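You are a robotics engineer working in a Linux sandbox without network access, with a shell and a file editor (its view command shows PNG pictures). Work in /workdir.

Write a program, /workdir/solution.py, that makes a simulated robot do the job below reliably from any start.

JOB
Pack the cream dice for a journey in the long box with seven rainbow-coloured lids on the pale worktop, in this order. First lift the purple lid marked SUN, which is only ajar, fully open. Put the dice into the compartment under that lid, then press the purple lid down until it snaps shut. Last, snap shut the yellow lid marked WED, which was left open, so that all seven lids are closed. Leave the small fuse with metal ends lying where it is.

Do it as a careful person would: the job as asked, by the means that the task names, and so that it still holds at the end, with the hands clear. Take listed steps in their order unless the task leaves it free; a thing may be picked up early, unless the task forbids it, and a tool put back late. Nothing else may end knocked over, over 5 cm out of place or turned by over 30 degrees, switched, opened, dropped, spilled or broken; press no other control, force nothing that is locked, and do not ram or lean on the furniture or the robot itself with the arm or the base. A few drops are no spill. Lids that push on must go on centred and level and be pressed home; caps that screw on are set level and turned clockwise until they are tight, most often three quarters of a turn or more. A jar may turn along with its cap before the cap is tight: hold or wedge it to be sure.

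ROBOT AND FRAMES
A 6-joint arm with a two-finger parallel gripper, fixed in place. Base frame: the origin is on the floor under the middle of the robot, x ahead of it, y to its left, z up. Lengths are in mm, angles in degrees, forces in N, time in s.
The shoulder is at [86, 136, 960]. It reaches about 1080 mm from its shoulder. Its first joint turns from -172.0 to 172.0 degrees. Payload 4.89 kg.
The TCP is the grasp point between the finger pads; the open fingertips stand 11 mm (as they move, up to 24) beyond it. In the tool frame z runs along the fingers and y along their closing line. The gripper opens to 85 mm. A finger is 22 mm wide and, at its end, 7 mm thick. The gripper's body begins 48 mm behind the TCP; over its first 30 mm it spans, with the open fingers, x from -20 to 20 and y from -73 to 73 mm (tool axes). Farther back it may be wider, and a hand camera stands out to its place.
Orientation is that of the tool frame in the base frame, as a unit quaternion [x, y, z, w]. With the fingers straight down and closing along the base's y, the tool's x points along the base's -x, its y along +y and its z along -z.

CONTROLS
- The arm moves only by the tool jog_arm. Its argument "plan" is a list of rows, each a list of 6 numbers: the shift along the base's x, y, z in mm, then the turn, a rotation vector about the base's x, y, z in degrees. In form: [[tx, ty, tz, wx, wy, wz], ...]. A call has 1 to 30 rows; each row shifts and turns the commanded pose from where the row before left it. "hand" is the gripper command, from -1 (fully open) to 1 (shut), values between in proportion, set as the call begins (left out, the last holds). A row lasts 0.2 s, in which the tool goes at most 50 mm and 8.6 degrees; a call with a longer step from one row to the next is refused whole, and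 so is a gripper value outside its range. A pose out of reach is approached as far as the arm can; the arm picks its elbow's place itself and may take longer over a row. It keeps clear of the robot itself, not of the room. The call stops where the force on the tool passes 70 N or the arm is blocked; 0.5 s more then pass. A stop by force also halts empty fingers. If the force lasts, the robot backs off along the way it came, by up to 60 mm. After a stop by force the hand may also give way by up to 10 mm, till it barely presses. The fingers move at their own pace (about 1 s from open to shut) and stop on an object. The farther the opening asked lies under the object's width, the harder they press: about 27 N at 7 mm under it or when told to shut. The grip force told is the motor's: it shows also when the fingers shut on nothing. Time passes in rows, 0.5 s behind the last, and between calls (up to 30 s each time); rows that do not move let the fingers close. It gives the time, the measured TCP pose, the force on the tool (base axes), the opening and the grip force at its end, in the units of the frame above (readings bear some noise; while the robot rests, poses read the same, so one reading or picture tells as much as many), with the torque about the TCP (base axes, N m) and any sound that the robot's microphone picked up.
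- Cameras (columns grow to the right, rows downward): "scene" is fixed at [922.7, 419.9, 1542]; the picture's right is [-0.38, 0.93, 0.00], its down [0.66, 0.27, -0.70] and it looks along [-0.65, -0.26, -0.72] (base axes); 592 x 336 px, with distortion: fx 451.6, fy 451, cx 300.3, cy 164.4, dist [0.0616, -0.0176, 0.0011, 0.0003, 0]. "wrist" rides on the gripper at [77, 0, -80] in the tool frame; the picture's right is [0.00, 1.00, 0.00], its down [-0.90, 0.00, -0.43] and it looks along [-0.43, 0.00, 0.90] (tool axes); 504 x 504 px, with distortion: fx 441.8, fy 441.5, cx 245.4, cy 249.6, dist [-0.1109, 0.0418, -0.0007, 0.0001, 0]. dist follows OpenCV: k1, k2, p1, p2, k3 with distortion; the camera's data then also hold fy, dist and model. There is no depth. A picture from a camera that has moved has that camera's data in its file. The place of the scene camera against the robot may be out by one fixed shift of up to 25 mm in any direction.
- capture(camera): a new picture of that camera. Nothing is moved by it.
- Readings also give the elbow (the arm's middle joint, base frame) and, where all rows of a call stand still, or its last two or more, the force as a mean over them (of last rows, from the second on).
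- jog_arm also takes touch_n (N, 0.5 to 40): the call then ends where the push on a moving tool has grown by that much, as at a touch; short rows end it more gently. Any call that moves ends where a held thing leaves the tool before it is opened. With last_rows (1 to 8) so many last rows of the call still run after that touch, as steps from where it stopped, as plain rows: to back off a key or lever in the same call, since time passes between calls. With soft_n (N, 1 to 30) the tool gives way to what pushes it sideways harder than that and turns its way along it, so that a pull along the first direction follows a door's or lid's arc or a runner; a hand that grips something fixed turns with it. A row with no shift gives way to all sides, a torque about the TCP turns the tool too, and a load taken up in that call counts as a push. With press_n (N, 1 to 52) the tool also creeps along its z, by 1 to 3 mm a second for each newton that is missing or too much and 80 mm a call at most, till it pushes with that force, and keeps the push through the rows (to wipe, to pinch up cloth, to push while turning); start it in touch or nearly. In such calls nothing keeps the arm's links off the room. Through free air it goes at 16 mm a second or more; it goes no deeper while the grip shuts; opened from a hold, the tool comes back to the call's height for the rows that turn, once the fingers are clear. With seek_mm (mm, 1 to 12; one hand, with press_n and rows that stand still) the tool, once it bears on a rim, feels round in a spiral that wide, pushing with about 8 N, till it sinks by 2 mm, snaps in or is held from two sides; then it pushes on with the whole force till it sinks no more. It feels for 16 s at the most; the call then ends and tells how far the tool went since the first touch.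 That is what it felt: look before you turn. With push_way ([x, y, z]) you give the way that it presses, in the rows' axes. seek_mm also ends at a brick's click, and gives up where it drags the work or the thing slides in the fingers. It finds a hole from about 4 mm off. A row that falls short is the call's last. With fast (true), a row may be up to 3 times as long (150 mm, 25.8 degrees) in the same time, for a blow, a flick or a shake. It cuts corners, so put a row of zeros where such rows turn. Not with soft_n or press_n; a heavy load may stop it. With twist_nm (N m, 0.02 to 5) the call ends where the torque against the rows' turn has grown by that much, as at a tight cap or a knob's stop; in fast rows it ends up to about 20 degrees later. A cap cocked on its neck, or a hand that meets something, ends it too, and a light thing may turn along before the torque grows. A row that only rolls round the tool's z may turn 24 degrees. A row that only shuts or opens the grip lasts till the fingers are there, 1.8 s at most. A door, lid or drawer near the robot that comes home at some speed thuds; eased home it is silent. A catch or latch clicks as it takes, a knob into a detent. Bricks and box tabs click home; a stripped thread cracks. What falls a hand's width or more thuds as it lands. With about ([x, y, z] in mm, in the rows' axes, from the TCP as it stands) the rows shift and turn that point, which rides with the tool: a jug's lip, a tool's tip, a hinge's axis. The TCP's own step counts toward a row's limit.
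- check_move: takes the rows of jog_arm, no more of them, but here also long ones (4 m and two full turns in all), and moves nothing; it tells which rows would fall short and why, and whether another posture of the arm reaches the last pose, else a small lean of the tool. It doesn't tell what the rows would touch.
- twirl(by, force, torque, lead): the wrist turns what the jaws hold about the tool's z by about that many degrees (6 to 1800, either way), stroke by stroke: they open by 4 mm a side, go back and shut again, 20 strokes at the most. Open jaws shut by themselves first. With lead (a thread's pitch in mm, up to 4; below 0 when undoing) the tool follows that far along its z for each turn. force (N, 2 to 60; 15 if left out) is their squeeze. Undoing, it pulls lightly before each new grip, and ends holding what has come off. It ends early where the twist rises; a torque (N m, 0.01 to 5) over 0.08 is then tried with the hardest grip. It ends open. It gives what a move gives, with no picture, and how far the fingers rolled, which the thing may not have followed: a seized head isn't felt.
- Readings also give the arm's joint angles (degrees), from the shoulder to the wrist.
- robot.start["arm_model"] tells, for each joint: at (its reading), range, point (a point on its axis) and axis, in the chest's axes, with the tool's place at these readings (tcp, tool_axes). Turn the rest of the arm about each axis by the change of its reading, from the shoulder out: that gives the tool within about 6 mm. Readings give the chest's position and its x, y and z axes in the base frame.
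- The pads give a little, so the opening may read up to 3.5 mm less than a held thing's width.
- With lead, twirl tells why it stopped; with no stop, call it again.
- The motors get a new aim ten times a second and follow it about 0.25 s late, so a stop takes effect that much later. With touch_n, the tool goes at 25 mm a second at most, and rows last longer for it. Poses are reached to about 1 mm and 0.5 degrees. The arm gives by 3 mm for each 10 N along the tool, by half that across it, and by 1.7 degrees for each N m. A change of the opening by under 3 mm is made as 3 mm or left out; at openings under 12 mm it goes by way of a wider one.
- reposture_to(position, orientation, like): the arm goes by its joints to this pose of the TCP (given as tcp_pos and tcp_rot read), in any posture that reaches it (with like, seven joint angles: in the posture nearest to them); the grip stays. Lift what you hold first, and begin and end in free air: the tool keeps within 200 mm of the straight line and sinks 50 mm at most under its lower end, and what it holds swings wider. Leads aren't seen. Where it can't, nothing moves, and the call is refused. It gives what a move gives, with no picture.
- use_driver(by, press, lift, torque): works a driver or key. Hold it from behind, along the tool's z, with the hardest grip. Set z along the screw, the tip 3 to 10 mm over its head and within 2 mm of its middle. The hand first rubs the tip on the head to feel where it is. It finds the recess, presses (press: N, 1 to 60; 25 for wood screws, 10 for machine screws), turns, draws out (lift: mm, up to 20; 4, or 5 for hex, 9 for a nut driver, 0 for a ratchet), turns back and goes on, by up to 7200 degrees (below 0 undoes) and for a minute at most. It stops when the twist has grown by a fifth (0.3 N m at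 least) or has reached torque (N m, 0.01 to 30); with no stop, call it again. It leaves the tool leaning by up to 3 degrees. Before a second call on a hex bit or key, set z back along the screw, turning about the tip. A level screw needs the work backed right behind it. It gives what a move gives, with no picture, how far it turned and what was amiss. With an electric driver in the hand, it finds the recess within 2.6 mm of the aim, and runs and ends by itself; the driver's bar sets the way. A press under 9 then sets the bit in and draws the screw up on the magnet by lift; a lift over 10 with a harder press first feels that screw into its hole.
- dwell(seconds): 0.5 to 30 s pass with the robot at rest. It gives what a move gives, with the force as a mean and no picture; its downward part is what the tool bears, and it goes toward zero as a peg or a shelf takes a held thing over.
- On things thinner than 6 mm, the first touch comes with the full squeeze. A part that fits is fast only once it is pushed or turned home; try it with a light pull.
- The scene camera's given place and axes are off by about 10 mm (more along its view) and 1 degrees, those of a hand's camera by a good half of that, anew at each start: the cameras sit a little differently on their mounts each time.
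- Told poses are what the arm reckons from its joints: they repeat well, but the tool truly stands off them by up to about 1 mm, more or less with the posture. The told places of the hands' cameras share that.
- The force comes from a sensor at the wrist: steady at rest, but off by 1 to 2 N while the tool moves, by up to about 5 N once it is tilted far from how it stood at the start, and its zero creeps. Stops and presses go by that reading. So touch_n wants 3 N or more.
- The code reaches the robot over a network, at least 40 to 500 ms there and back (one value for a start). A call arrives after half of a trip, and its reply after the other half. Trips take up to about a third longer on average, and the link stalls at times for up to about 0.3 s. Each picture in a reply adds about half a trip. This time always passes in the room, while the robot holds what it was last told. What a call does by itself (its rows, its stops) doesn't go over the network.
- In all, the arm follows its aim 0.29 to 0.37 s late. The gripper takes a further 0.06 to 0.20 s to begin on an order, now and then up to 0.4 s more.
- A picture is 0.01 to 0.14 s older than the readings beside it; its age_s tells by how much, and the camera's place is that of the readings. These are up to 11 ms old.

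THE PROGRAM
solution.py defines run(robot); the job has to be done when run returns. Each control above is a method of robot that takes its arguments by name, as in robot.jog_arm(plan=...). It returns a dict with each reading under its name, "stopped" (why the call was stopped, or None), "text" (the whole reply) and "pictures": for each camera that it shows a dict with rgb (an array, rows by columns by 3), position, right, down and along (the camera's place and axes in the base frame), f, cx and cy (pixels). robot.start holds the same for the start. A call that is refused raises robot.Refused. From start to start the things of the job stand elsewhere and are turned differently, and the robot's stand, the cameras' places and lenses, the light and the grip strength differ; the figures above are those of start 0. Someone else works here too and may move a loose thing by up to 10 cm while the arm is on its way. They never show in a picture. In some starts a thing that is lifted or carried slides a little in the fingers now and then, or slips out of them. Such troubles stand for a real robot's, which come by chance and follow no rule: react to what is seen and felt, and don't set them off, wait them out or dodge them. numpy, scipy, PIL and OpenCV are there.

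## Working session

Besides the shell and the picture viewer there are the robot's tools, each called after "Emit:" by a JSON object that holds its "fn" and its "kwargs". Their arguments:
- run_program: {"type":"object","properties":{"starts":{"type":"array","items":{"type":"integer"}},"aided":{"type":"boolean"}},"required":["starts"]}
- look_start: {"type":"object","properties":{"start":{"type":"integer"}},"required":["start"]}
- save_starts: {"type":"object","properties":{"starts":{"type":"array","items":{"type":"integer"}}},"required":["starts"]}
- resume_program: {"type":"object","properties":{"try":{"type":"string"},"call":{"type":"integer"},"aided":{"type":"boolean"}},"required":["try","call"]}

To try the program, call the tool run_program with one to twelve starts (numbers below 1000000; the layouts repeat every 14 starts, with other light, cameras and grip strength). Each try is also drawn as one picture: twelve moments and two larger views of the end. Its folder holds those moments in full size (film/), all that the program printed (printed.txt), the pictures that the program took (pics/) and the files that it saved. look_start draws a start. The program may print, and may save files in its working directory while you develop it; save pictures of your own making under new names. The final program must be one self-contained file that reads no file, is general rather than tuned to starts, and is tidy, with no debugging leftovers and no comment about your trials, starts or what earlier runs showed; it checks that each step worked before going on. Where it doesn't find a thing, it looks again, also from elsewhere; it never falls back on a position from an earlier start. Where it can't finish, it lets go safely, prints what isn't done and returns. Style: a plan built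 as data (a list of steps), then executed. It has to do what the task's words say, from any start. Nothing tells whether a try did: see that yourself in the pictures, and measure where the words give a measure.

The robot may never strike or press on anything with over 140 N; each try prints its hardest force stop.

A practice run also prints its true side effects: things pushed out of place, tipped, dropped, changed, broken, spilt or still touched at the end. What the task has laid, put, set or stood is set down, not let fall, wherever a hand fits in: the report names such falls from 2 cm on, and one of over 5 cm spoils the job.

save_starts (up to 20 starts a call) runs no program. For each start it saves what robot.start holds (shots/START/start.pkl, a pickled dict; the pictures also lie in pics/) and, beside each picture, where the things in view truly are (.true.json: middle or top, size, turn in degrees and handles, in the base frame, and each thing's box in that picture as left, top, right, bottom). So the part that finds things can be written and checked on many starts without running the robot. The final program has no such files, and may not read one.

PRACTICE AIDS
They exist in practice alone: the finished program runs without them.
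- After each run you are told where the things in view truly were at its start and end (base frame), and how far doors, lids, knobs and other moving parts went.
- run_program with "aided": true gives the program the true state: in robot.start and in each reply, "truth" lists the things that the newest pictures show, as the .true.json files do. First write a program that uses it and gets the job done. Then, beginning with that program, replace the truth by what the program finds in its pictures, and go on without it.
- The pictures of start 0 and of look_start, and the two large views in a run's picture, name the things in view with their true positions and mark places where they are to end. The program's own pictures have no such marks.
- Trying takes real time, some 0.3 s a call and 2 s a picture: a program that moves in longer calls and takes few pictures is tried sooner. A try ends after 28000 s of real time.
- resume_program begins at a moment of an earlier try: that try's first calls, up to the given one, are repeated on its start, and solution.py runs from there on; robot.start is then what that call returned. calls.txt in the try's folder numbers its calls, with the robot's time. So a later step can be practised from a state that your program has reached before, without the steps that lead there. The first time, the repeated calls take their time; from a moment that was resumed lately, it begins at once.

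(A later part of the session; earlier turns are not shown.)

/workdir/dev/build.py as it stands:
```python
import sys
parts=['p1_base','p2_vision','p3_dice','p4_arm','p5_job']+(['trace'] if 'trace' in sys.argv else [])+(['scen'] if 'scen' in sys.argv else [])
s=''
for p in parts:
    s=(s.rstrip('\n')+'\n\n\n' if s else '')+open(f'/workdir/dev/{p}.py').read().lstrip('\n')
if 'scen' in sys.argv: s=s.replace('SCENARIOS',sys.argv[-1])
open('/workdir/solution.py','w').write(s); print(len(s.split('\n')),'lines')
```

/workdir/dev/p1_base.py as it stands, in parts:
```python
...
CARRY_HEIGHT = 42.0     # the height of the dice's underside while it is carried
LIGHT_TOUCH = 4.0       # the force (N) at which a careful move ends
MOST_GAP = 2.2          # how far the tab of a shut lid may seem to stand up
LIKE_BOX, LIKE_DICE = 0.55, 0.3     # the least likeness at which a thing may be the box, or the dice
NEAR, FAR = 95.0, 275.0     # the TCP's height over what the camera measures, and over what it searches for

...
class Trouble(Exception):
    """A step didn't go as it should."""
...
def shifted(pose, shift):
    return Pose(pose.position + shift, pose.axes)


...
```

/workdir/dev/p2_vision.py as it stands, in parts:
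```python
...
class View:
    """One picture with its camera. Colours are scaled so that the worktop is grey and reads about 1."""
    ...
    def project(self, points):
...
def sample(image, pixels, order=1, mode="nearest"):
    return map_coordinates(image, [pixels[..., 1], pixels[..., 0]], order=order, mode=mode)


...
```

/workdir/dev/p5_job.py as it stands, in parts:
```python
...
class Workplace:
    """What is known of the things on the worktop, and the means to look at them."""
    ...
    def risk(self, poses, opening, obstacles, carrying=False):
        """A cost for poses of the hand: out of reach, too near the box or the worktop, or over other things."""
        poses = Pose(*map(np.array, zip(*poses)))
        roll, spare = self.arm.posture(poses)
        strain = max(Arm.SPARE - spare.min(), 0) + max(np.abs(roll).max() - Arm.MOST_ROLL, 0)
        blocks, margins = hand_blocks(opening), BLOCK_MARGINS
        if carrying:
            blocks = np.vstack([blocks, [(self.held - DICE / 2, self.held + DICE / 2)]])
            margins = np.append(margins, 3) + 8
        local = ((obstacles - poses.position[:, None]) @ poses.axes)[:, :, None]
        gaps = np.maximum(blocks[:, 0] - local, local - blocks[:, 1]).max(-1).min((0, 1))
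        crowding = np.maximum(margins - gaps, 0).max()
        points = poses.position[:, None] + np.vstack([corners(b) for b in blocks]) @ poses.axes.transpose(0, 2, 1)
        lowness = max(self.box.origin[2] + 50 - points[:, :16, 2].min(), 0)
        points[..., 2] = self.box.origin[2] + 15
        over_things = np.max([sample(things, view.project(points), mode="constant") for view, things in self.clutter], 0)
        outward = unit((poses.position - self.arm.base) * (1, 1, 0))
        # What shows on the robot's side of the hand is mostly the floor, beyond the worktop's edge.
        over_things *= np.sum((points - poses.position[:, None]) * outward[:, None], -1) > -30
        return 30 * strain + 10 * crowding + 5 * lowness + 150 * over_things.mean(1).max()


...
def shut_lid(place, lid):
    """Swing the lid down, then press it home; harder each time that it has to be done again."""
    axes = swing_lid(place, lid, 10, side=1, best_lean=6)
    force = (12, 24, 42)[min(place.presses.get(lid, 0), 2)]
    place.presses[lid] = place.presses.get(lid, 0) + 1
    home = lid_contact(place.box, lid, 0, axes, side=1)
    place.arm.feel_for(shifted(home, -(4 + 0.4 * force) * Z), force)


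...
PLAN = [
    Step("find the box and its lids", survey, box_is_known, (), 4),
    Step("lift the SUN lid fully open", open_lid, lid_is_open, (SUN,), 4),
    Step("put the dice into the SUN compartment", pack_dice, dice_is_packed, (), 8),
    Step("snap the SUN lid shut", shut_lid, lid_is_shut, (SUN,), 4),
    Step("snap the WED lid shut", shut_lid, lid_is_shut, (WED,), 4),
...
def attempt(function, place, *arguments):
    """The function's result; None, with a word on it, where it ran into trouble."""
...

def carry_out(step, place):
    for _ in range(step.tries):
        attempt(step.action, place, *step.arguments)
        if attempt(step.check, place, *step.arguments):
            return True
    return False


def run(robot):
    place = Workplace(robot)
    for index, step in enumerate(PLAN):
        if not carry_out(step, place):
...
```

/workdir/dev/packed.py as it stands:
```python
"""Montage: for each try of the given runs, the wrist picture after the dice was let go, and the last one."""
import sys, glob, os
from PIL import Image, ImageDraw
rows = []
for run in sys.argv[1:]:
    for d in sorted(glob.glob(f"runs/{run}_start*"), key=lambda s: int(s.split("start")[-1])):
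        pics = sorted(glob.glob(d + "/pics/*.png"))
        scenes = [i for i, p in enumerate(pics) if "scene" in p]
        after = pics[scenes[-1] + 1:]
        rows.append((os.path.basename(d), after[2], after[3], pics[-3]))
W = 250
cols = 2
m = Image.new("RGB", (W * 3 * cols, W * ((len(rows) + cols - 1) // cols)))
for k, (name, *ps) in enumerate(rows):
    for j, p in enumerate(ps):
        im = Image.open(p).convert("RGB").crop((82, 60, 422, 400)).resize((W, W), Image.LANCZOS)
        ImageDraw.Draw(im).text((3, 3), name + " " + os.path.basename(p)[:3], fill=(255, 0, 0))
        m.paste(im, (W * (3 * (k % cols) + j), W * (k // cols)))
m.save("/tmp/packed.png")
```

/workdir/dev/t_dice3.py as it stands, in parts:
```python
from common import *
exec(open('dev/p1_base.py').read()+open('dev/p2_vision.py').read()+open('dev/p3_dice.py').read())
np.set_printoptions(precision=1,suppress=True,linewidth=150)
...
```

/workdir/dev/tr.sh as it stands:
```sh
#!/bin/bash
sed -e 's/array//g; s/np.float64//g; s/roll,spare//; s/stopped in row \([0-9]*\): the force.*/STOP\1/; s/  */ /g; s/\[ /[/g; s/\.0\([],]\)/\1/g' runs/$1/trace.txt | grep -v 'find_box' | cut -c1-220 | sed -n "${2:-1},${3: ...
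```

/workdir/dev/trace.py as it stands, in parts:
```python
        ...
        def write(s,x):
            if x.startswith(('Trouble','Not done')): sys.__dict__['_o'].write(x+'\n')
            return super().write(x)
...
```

```bash
cd /workdir; python3 - <<'EOF'
def sub(path, old, new):
    s = open(path).read()
    assert s.count(old) == 1, (path, old, s.count(old))
    open(path, "w").write(s.replace(old, new))

sub("dev/p1_base.py", '''LIGHT_TOUCH = 4.0       # the force (N) at which a careful move ends
''', '''LIGHT_TOUCH = 4.0       # the force (N) at which a careful move ends
PRESS_FORCES = (12.0, 24.0, 40.0)   # the force (N) on a lid at first, and if it has to be pressed again
ARM_GIVE = 0.7          # the most that the arm yields for each newton
''')
sub("dev/p5_job.py", '''        over_things = np.max([sample(things, view.project(points), mode="constant") for view, things in self.clutter], 0)
''', '''        over_things = np.max([sample(things, view.project(points), mode="constant")
                              for view, things in self.clutter], 0)
''')
sub("dev/p5_job.py", "force = (12, 24, 42)[min(place.presses.get(lid, 0), 2)]",
    "force = PRESS_FORCES[min(place.presses.get(lid, 0), len(PRESS_FORCES) - 1)]")
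sub("dev/p5_job.py", "-(4 + 0.4 * force) * Z", "-(4 + ARM_GIVE * force) * Z")
sub("dev/p5_job.py", '''def carry_out(step, place):
    for _ in range(step.tries):
        attempt(step.action, place, *step.arguments)
        if attempt(step.check, place, *step.arguments):
            return True
    return False
''', '''def carry_out(step, place):
    """Act and check till the check passes. A check that couldn't tell is repeated before acting again."""
    for _ in range(step.tries):
        attempt(step.action, place, *step.arguments)
        done = attempt(step.check, place, *step.arguments)
        if done is None:
            done = attempt(step.check, place, *step.arguments)
        if done:
            return True
    return False
''')
EOF
cp dev/scen.py dev/scen_box.py
cat > dev/scen.py <<'EOF'

# ==== development scenarios (not part of the final program): rarely taken paths are forced once each
_SC = SCENARIOS
_done = set()
def _once(key):
    if key in _SC and key not in _done:
        _done.add(key); print('SCENARIO', key); return True
    return False
_init = Workplace.__init__
def _init2(self, robot):
    _init(self, robot)
    if 'ladder' in _SC: self.presses = {SUN: 1, WED: 2}
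    if 'blind' in _SC:
        pic = dict(robot.start['pictures']['scene']); pic['rgb'] = np.full_like(pic['rgb'], 128)
        self.scene = View(pic); self.see_scene = lambda: View(pic)
Workplace.__init__ = _init2
_ld = lower_dice
def lower_dice(place, axes):
    global pose_over_compartment
    keep = pose_over_compartment
    if _once('rim'):
        pose_over_compartment = lambda p, a, h, z: shifted(keep(p, a, h, z), 7 * p.box.u)
    try:
        return _ld(place, axes)
    finally:
        pose_over_compartment = keep
_pd = pack_dice
def _pd2(place):
    if _once('reopen'): place.angles[SUN] = 105.0
    return _pd(place)
PLAN[2] = PLAN[2]._replace(action=_pd2)
_ls = lid_is_shut
def _ls2(place, lid):
    if _once('check'): raise Trouble('scenario')
    return _ls(place, lid)
PLAN[3] = PLAN[3]._replace(check=_ls2)
EOF
python3 dev/build.py trace scen "['ladder','rim','reopen','check','blind']"
```

```text
1266 lines
```

Emit:
{"fn": "run_program", "kwargs": {"starts": [109,100,106], "aided": true}}

```text
start 109: the program ran to its end; ended at 273 s after 153 calls; force stops 0; side effects: none; picture: runs/018_start109/film.png
truly, at the start (base frame, mm): morning pill box Sunday lid middle [804.0, 610.0, 947.0], turned to 35.0 degrees (shut 0.0, open 125.0); wooden dice middle [585.0, 579.0, 919.0], turned 170.0 degrees; pill box top [803.0, 607.0, 912.0], turned -8.0 degrees; morning pill box Wednesday lid middle [704.0, 649.0, 954.0], turned to 110.0 degrees (shut 0.0, open 125.0)
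truly, at the end (base frame, mm): morning pill box Sunday lid middle [804.0, 607.0, 934.0], turned to -0.0 degrees (shut 0.0, open 125.0); pill box top [804.0, 608.0, 912.0], turned -7.0 degrees; morning pill box Wednesday lid middle [701.0, 620.0, 934.0], turned to -0.0 degrees (shut 0.0, open 125.0); morning pill box Tuesday lid middle [675.0, 623.0, 934.0], turned to -0.0 degrees (shut 0.0, open 125.0); morning pill box Monday lid middle [649.0, 626.0, 934.0], turned to -0.0 degrees (shut 0.0, open 125.0); morning pill box Thursday lid middle [726.0, 617.0, 934.0], turned to -0.0 degrees (shut 0.0, open 125.0); morning pill box Friday lid middle [752.0, 614.0, 934.0], turned to -0.0 degrees (shut 0.0, open 125.0); morning pill box Saturday lid middle [778.0, 611.0, 934.0], turned to -0.0 degrees (shut 0.0, open 125.0); morning pill box middle [727.0, 618.0, 921.0], turned -7.0 degrees; filter jug funnel middle [470.0, 800.0, 1065.0], turned -90.0 degrees; thirteen amp fuse middle [470.0, 580.0, 913.0], turned -90.0 degrees; kettle lid middle [954.0, 766.0, 1125.0], turned to -0.0 degrees (shut 0.0, open 82.0); filter jug middle [470.0, 772.0, 985.0], turned -90.0 degrees; kettle middle [945.0, 793.0, 1024.0], turned 110.0 degrees; kettle base middle [956.0, 763.0, 921.0], turned 110.0 degrees; kitchen drawer unit top drawer middle [520.0, 619.0, 772.0], slid to 0.0 (shut 0.0, open 500.0)
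truly, parts that move: morning pill box Sunday lid turns from 0 (shut) to 125 (open) degrees: 35 at the start, -0 to 125 on the way, -0 at the end; morning pill box Wednesday lid turns from 0 (shut) to 125 (open) degrees: 110 at the start, -0 to 110.1 on the way, -0 at the end; morning pill box Monday lid turns from 0 (shut) to 125 (open) degrees: -0 at the start, -0 to -0 on the way, -0 at the end; morning pill box Tuesday lid turns from 0 (shut) to 125 (open) degrees: -0 at the start, -0 to -0 on the way, -0 at the end; morning pill box Thursday lid turns from 0 (shut) to 125 (open) degrees: -0 at the start, -0 to -0 on the way, -0 at the end; morning pill box Friday lid turns from 0 (shut) to 125 (open) degrees: -0 at the start, -0 to -0 on the way, -0 at the end; morning pill box Saturday lid turns from 0 (shut) to 125 (open) degrees: -0 at the start, -0 to -0 on the way, -0 at the end; kettle lid turns from 0 (shut) to 82 (open) degrees: -0 at the start, -0 to -0 on the way, -0 at the end
Trouble: the dice met the rim.
Trouble: the dice isn't where it was.
Trouble: scenario.

start 100: the program ran to its end; ended at 245 s after 142 calls; force stops 0; side effects: none; picture: runs/018_start100/film.png
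truly, at the start (base frame, mm): morning pill box Sunday lid middle [613.0, 351.0, 947.0], turned to 35.0 degrees (shut 0.0, open 125.0); wooden dice middle [329.0, 460.0, 919.0], turned -58.0 degrees; pill box top [610.0, 349.0, 912.0], turned -53.0 degrees; morning pill box Wednesday lid middle [571.0, 449.0, 954.0], turned to 110.0 degrees (shut 0.0, open 125.0); morning pill box Saturday lid middle [594.0, 369.0, 934.0], turned to -0.0 degrees (shut 0.0, open 125.0); morning pill box Friday lid middle [578.0, 390.0, 934.0], turned to -0.0 degrees (shut 0.0, open 125.0); morning pill box Thursday lid middle [562.0, 410.0, 934.0], turned to -0.0 degrees (shut 0.0, open 125.0); morning pill box Tuesday lid middle [531.0, 452.0, 934.0], turned to -0.0 degrees (shut 0.0, open 125.0); morning pill box middle [563.0, 411.0, 921.0], turned -53.0 degrees; morning pill box Monday lid middle [515.0, 473.0, 934.0], turned to -0.0 degrees (shut 0.0, open 125.0); thirteen amp fuse middle [470.0, 530.0, 913.0], turned -90.0 degrees
truly, at the end (base frame, mm): morning pill box Sunday lid middle [612.0, 350.0, 934.0], turned to -0.0 degrees (shut 0.0, open 125.0); pill box top [612.0, 350.0, 912.0], turned -52.0 degrees; morning pill box Wednesday lid middle [548.0, 432.0, 934.0], turned to -0.0 degrees (shut 0.0, open 125.0); morning pill box Thursday lid middle [564.0, 411.0, 934.0], turned to -0.0 degrees (shut 0.0, open 125.0); morning pill box Friday lid middle [580.0, 391.0, 934.0], turned to -0.0 degrees (shut 0.0, open 125.0); morning pill box Tuesday lid middle [532.0, 452.0, 934.0], turned to -0.0 degrees (shut 0.0, open 125.0); morning pill box Saturday lid middle [596.0, 370.0, 934.0], turned to -0.0 degrees (shut 0.0, open 125.0); morning pill box Monday lid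 middle [516.0, 473.0, 934.0], turned to -0.0 degrees (shut 0.0, open 125.0); morning pill box middle [564.0, 412.0, 921.0], turned -52.0 degrees; thirteen amp fuse middle [470.0, 530.0, 913.0], turned -90.0 degrees; filter jug funnel middle [470.0, 750.0, 1065.0], turned -90.0 degrees; filter jug middle [470.0, 722.0, 985.0], turned -90.0 degrees; washing-up sponge middle [320.0, 620.0, 926.0]
truly, parts that move: morning pill box Sunday lid turns from 0 (shut) to 125 (open) degrees: 35 at the start, -0 to 125 on the way, -0 at the end; morning pill box Wednesday lid turns from 0 (shut) to 125 (open) degrees: 110 at the start, -0 to 110.1 on the way, -0 at the end; morning pill box Saturday lid turns from 0 (shut) to 125 (open) degrees: -0 at the start, -0 to -0 on the way, -0 at the end; morning pill box Friday lid turns from 0 (shut) to 125 (open) degrees: -0 at the start, -0 to -0 on the way, -0 at the end; morning pill box Thursday lid turns from 0 (shut) to 125 (open) degrees: -0 at the start, -0 to -0 on the way, -0 at the end; morning pill box Tuesday lid turns from 0 (shut) to 125 (open) degrees: -0 at the start, -0 to -0 on the way, -0 at the end; morning pill box Monday lid turns from 0 (shut) to 125 (open) degrees: -0 at the start, -0 to -0 on the way, -0 at the end; kitchen drawer unit top drawer slides from 0 (shut) to 500 (open) mm: 0 at the start, 0 to 0 on the way, 0 at the end
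Trouble: the dice met the rim.
Trouble: scenario.

start 106: the program ran to its end; ended at 267 s after 150 calls; force stops 0; side effects: none; picture: runs/018_start106/film.png
truly, at the start (base frame, mm): morning pill box Sunday lid middle [626.0, 529.0, 947.0], turned to 35.0 degrees (shut 0.0, open 125.0); wooden dice middle [367.0, 490.0, 919.0], turned -13.0 degrees; pill box top [629.0, 531.0, 912.0], turned 126.0 degrees; morning pill box Wednesday lid middle [667.0, 430.0, 954.0], turned to 110.0 degrees (shut 0.0, open 125.0); washing-up sponge middle [370.0, 670.0, 926.0]; thirteen amp fuse middle [520.0, 580.0, 913.0], turned -90.0 degrees; washing-up liquid middle [345.0, 780.0, 1022.0], turned -90.0 degrees; morning pill box Saturday lid middle [645.0, 510.0, 934.0], turned to -0.0 degrees (shut 0.0, open 125.0); morning pill box Friday lid middle [660.0, 490.0, 934.0], turned to -0.0 degrees (shut 0.0, open 125.0)
truly, at the end (base frame, mm): morning pill box Sunday lid middle [626.0, 529.0, 934.0], turned to -0.0 degrees (shut 0.0, open 125.0); pill box top [625.0, 529.0, 912.0], turned 128.0 degrees; morning pill box Wednesday lid middle [690.0, 447.0, 934.0], turned to -0.0 degrees (shut 0.0, open 125.0); morning pill box Thursday lid middle [674.0, 468.0, 934.0], turned to -0.0 degrees (shut 0.0, open 125.0); morning pill box Friday lid middle [658.0, 488.0, 934.0], turned to -0.0 degrees (shut 0.0, open 125.0); morning pill box Saturday lid middle [642.0, 509.0, 934.0], turned to -0.0 degrees (shut 0.0, open 125.0); morning pill box Tuesday lid middle [706.0, 427.0, 934.0], turned to -0.0 degrees (shut 0.0, open 125.0); morning pill box Monday lid middle [722.0, 406.0, 934.0], turned to -0.0 degrees (shut 0.0, open 125.0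); morning pill box middle [673.0, 467.0, 921.0], turned 128.0 degrees; thirteen amp fuse middle [520.0, 580.0, 913.0], turned -90.0 degrees; filter jug funnel middle [520.0, 800.0, 1065.0], turned -90.0 degrees; filter jug middle [520.0, 772.0, 985.0], turned -90.0 degrees; washing-up sponge middle [370.0, 670.0, 926.0]
truly, parts that move: morning pill box Sunday lid turns from 0 (shut) to 125 (open) degrees: 35 at the start, -0 to 125 on the way, -0 at the end; morning pill box Wednesday lid turns from 0 (shut) to 125 (open) degrees: 110 at the start, -0 to 110.1 on the way, -0 at the end; morning pill box Saturday lid turns from 0 (shut) to 125 (open) degrees: -0 at the start, -0 to -0 on the way, -0 at the end; morning pill box Friday lid turns from 0 (shut) to 125 (open) degrees: -0 at the start, -0 to -0 on the way, -0 at the end; morning pill box Thursday lid turns from 0 (shut) to 125 (open) degrees: -0 at the start, -0 to -0 on the way, -0 at the end; morning pill box Tuesday lid turns from 0 (shut) to 125 (open) degrees: -0 at the start, -0 to -0 on the way, -0 at the end; morning pill box Monday lid turns from 0 (shut) to 125 (open) degrees: -0 at the start, -0 to -0 on the way, -0 at the end; kitchen drawer unit top drawer slides from 0 (shut) to 500 (open) mm: 0 at the start, 0 to 0 on the way, 0 at the end
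Trouble: the dice met the rim.
Trouble: scenario.
```

```bash
cd /workdir; for s in 109 100 106; do echo "== $s"; dev/tr.sh 018_start$s 1 400 | grep -E "Done|Not done|Trouble|SCENARIO|touch (24|40|4)|touch None|lid_gap \('(SUN|WED)" | cut -c1-130; done; echo; n=$(dev/tr.sh 018_start109 1 400 | grep -n "met the rim" | cut -d: -f1); dev/tr.sh 018_start109 $((n-4)) $((n+26)) | cut -c1-200; python3 dev/packed.py 018 2>&1 | tail -1
```

```text
== 109
Done: find the box and its lids.
Done: lift the SUN lid fully open.
SCENARIO reopen
SCENARIO rim
 move 6 touch 4.0 [808.7 598.3 965.6] err [0.4 0. 2.7] F [-0.3, 0.9, -0.6] w 18.0 ["STOP6
 move 17 touch 4.0 [583.3 568.6 943.8] err [0.2 0. 3.4] F [0.6, 2.4, -0.1] w 18.0 ["STOP17
Trouble: the dice met the rim.
Trouble: the dice isn't where it was.
Done: put the dice into the SUN compartment.
 move 14 touch 24.0 [795.1 591.3 960.8] err [-0.4 0.6 18.9] F [0.7, 3.4, 2.8] w 0.0 ["STOP14
SCENARIO check
Trouble: scenario.
 move 5 touch None [796.1 590. 1013.4] err [1. -1.3 -1.9] F [2.7, 2.2, -1.3] w 0.0 []
 lid_gap ('SUN', 0.33)
Done: snap the SUN lid shut.
 move 20 touch 40.0 [692.4 615.3 959.4] err [-0.5 1.1 29.9] F [1.5, 3.2, 4.4] w 0.0 ["STOP19
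 move 5 touch None [692.8 614. 1012.9] err [0.4 -1.3 -2.4] F [2.2, 1.3, -0.5] w 0.0 []
 lid_gap ('WED', -0.1)
Done: snap the WED lid shut.
 lid_gap ('WED', 0.21)
 lid_gap ('SUN', 0.44)
Done: see that all seven lids are shut.
== 100
Done: find the box and its lids.
Done: lift the SUN lid fully open.
SCENARIO reopen
SCENARIO rim
 move 6 touch 4.0 [612.5 344.9 965.5] err [-0.7 0.1 5.1] F [0.5, 0, 1.3] w 18.1 ["STOP6
 move 17 touch 4.0 [327.6 460.8 943.4] err [-0.7 0.3 3.3] F [0.3, 0.1, 0.7] w 18.1 ["STOP16
Trouble: the dice met the rim.
Done: put the dice into the SUN compartment.
 move 14 touch 24.0 [605.3 347. 960.2] err [0.8 0.3 20.4] F [0.3, 0.3, 2.1] w 0.0 ["STOP11
SCENARIO check
Trouble: scenario.
 lid_gap ('SUN', 0.8)
Done: snap the SUN lid shut.
 move 20 touch 40.0 [542.5 428.6 960.2] err [1.5 0.8 31.6] F [0.5, -1.4, 3.7] w 0.0 ["STOP14
 move 5 touch None [541.6 428.7 1013.3] err [-0.9 0.1 -1.9] F [-0.1, 0.1, -0.7] w 0.0 []
 lid_gap ('WED', -0.03)
Done: snap the WED lid shut.
 lid_gap ('WED', 0.35)
 lid_gap ('SUN', 0.66)
Done: see that all seven lids are shut.
== 106
Done: find the box and its lids.
Done: lift the SUN lid fully open.
SCENARIO reopen
SCENARIO rim
 move 5 touch 4.0 [622.5 534.3 964.5] err [0.1 -0.4 3.3] F [0.1, -0.6, 1.4] w 17.9 ["STOP5
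 move 17 touch 4.0 [367. 488.3 942.2] err [0.3 0.1 2. ] F [-0.9, -0.4, 1.3] w 17.9 ["STOP17
Trouble: the dice met the rim.
Done: put the dice into the SUN compartment.
 move 15 touch 24.0 [630.9 531.4 960.4] err [-0.3 -0.6 20.9] F [-1.9, -1.7, 4.8] w 0.0 ["STOP12
SCENARIO check
Trouble: scenario.
 lid_gap ('SUN', -0.23)
Done: snap the SUN lid shut.
 move 19 touch 40.0 [693.9 450.3 960.3] err [-0.8 -0.1 32. ] F [-1.2, -1, 4.3] w 0.0 ["STOP14
 lid_gap ('WED', -0.6)
Done: snap the WED lid shut.
 lid_gap ('WED', -0.24)
 lid_gap ('SUN', 0.41)
Done: see that all seven lids are shut.

 pic 20 t=101.9 [808.7 597.6 985. ] [-55. 20.1] lean 30 boxerr [-0.4 0.4 0.3 -0.2] dice ([810, 608, 960], ([6.2, -0.1, 50. ]), ([3.4, -0. , 26.9])) [125, 110]
 pic 21 t=103.6 [809.3 597.2 974.5] [-55. 22.4] lean 30 boxerr [-0.7 0. 0.3 -0.1] dice ([811, 608, 950], ([7.2, -0. , 40. ]), ([2.7, -0.4, 26.7])) [125, 110]
 move 6 touch 4.0 [808.7 598.3 965.6] err [0.4 0. 2.7] F [-0.3, 0.9, -0.6] w 18.0 ["STOP6
 move 17 touch 4.0 [583.3 568.6 943.8] err [0.2 0. 3.4] F [0.6, 2.4, -0.1] w 18.0 ["STOP17
Trouble: the dice met the rim.
 pic 22 t=122.3 [746.9 589.6 1031.1] [-40.7 34.4] lean 16 boxerr [-1.3 1.2 0.3 0.8] dice ([585, 579, 919], ([-213.7, -55.8, 9. ]), None) [125, 110]
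 pic 23 t=126.7 [741.1 598.9 1030.9] [40.5 31.7] lean 16 boxerr [-0.4 0. 0.3 -0.2] dice ([585, 579, 919], ([-213.7, -55.8, 9. ]), None) [125, 110]
 lid_angle ('SUN', 123.0)
 fit_dice [814. 603. 926.9] -5 0.0
 pic 24 t=132.0 [512.4 522.9 1194.8] [-0.1 68.1] lean 0 boxerr [-0.2 0.3 0.3 -0.2] dice ([585, 579, 919], ([-213.7, -55.8, 9. ]), None) [125, 110]
 find_dice [(([584.8, 578.8, 919.3]), 0.98), (([585.1, 579. , 919.3]), 0.96), (([575.8, 565.3, 919.3]), 0.32)]
 pic 25 t=135.6 [582.2 486.4 1193.8] [-55.9 50.4] lean 0 boxerr [-0.2 0.3 0.3 -0.2] dice ([585, 579, 919], ([-213.7, -55.8, 9. ]), None) [125, 110]
 fit_dice [585. 579. 919.3] 86 0.99
 choose_hold [270. 0. -30.]
 pic 26 t=140.6 [585.2 570.8 1017.8] [-52.6 193.1] lean 30 boxerr [-0.2 0.3 0.3 -0.2] dice ([585, 579, 919], ([-213.7, -55.8, 9. ]), None) [125, 110]
 fit_dice [585. 578.5 919.3] 81 0.99
 pic 27 t=144.1 [584. 569.9 964.7] [-46.5 220.4] lean 30 boxerr [-0.2 0.3 0.3 -0.2] dice ([568, 493, 919], ([-220.3, -143.2, 9. ]), None) [125, 110]
 fit_dice [579.9 585.6 919.3] 23 0.01
Trouble: the dice isn't where it was.
 pic 28 t=148.1 [747.8 589.7 1031.4] [-40.6 34. ] lean 16 boxerr [-0.2 0.3 0.3 -0.2] dice ([568, 493, 919], ([-220.3, -143.2, 9. ]), None) [125, 110]
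 pic 29 t=152.4 [741.6 598.6 1031. ] [40.4 31.9] lean 16 boxerr [-0.6 -0.1 0.3 -0.2] dice ([568, 493, 919], ([-220.3, -143.2, 9. ]), None) [125, 110]
 lid_angle ('SUN', 123.0)
 fit_dice [817.7 607. 921.1] 4 0.0
 pic 30 t=157.7 [512.1 522.1 1194.1] [-0.3 69.4] lean 0 boxerr [-0.7 0.2 0.3 -0.2] dice ([568, 493, 919], ([-220.3, -143.2, 9. ]), None) [125, 110]
 find_dice [(([567.7, 493.2, 919.3]), 0.78), (([567.8, 493. , 919.3]), 0.77), (([755.3, 973.6, 919.3]), 0.19)]
 pic 31 t=161.1 [557.5 401.7 1194.3] [-56.1 109. ] lean 0 boxerr [-0.7 0.2 0.3 -0.2] dice ([568, 493, 919], ([-220.3, -143.2, 9. ]), None) [125, 110]
 fit_dice [567.8 493.1 919.3] 82 0.91
 choose_hold [270. 0. -30.]
 pic 32 t=166.2 [566.5 484.8 1017.4] [-54.7 261.6] lean 30 boxerr [-0.7 0.2 0.3 -0.2] dice ([568, 493, 919], ([-220.3, -143.2, 9. ]), None) [125, 110]
 fit_dice [567.7 492.7 919.3] 85 0.86
 pic 33 t=170.0 [567.2 485.4 964.6] [-57.6 278.8] lean 30 boxerr [-0.7 0.2 0.3 -0.2] dice ([568, 493, 919], ([-220.3, -143.2, 9. ]), None) [125, 110]
```

```bash
cd /workdir; python3 dev/build.py; md5sum solution.py; awk 'length > 120 {print FNR": "length}' solution.py; grep -c "truth\|pickle\|SCENARIO\|trace" solution.py; diff dev/final_v1.py solution.py; python3 - <<'EOF'
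import ast, re
src = open("/workdir/solution.py").read()
tree = ast.parse(src)
names = set()
for n in ast.walk(tree):
    if isinstance(n, (ast.FunctionDef, ast.ClassDef)): names.add(n.name)
    if isinstance(n, (ast.Import, ast.ImportFrom)): names |= {(a.asname or a.name) for a in n.names}
    if isinstance(n, ast.Name) and isinstance(n.ctx, ast.Store): names.add(n.id)
    if isinstance(n, ast.Attribute) and isinstance(n.ctx, ast.Store): names.add(n.attr)
print("named once only:", [k for k in sorted(names) if len(re.findall(r"\b" + k + r"\b", src)) < 2])
EOF
```

```text
1152 lines
ee05a951495eead096e7a01013dc847c  solution.py
0
45a46,47
> PRESS_FORCES = (12.0, 24.0, 40.0)   # the force (N) on a lid at first, and if it has to be pressed again
> ARM_GIVE = 0.7          # the most that the arm yields for each newton
609,611c611,618
<         stopped = self.follow(self.way_to(pose, step), opening, touch)
<         if stopped or np.linalg.norm(self.pose.position - pose.position) > tolerance:
<             raise Trouble(f"a move ended early ({stopped or 'out of reach'})")
---
>         """Go straight to pose. A move that begins under load falls short by the arm's give, and takes a second go."""
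>         for _ in range(2):
>             stopped = self.follow(self.way_to(pose, step), opening, touch)
>             if stopped:
>                 raise Trouble(f"a move ended early ({stopped})")
>             if np.linalg.norm(self.pose.position - pose.position) <= tolerance:
>                 return
>         raise Trouble("a move fell short")
829c836,837
<         over_things = np.max([sample(things, view.project(points), mode="constant") for view, things in self.clutter], 0)
---
>         over_things = np.max([sample(things, view.project(points), mode="constant")
>                               for view, things in self.clutter], 0)
921c929
<     force = (12, 24, 42)[min(place.presses.get(lid, 0), 2)]
---
>     force = PRESS_FORCES[min(place.presses.get(lid, 0), len(PRESS_FORCES) - 1)]
924c932
<     place.arm.feel_for(shifted(home, -(4 + 0.4 * force) * Z), force)
---
>     place.arm.feel_for(shifted(home, -(4 + ARM_GIVE * force) * Z), force)
1124a1133
>     """Act and check till the check passes. A check that couldn't tell is repeated before acting again."""
1127c1136,1139
<         if attempt(step.check, place, *step.arguments):
---
>         done = attempt(step.check, place, *step.arguments)
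>         if done is None:
>             done = attempt(step.check, place, *step.arguments)
>         if done:
named once only: ['run']
```

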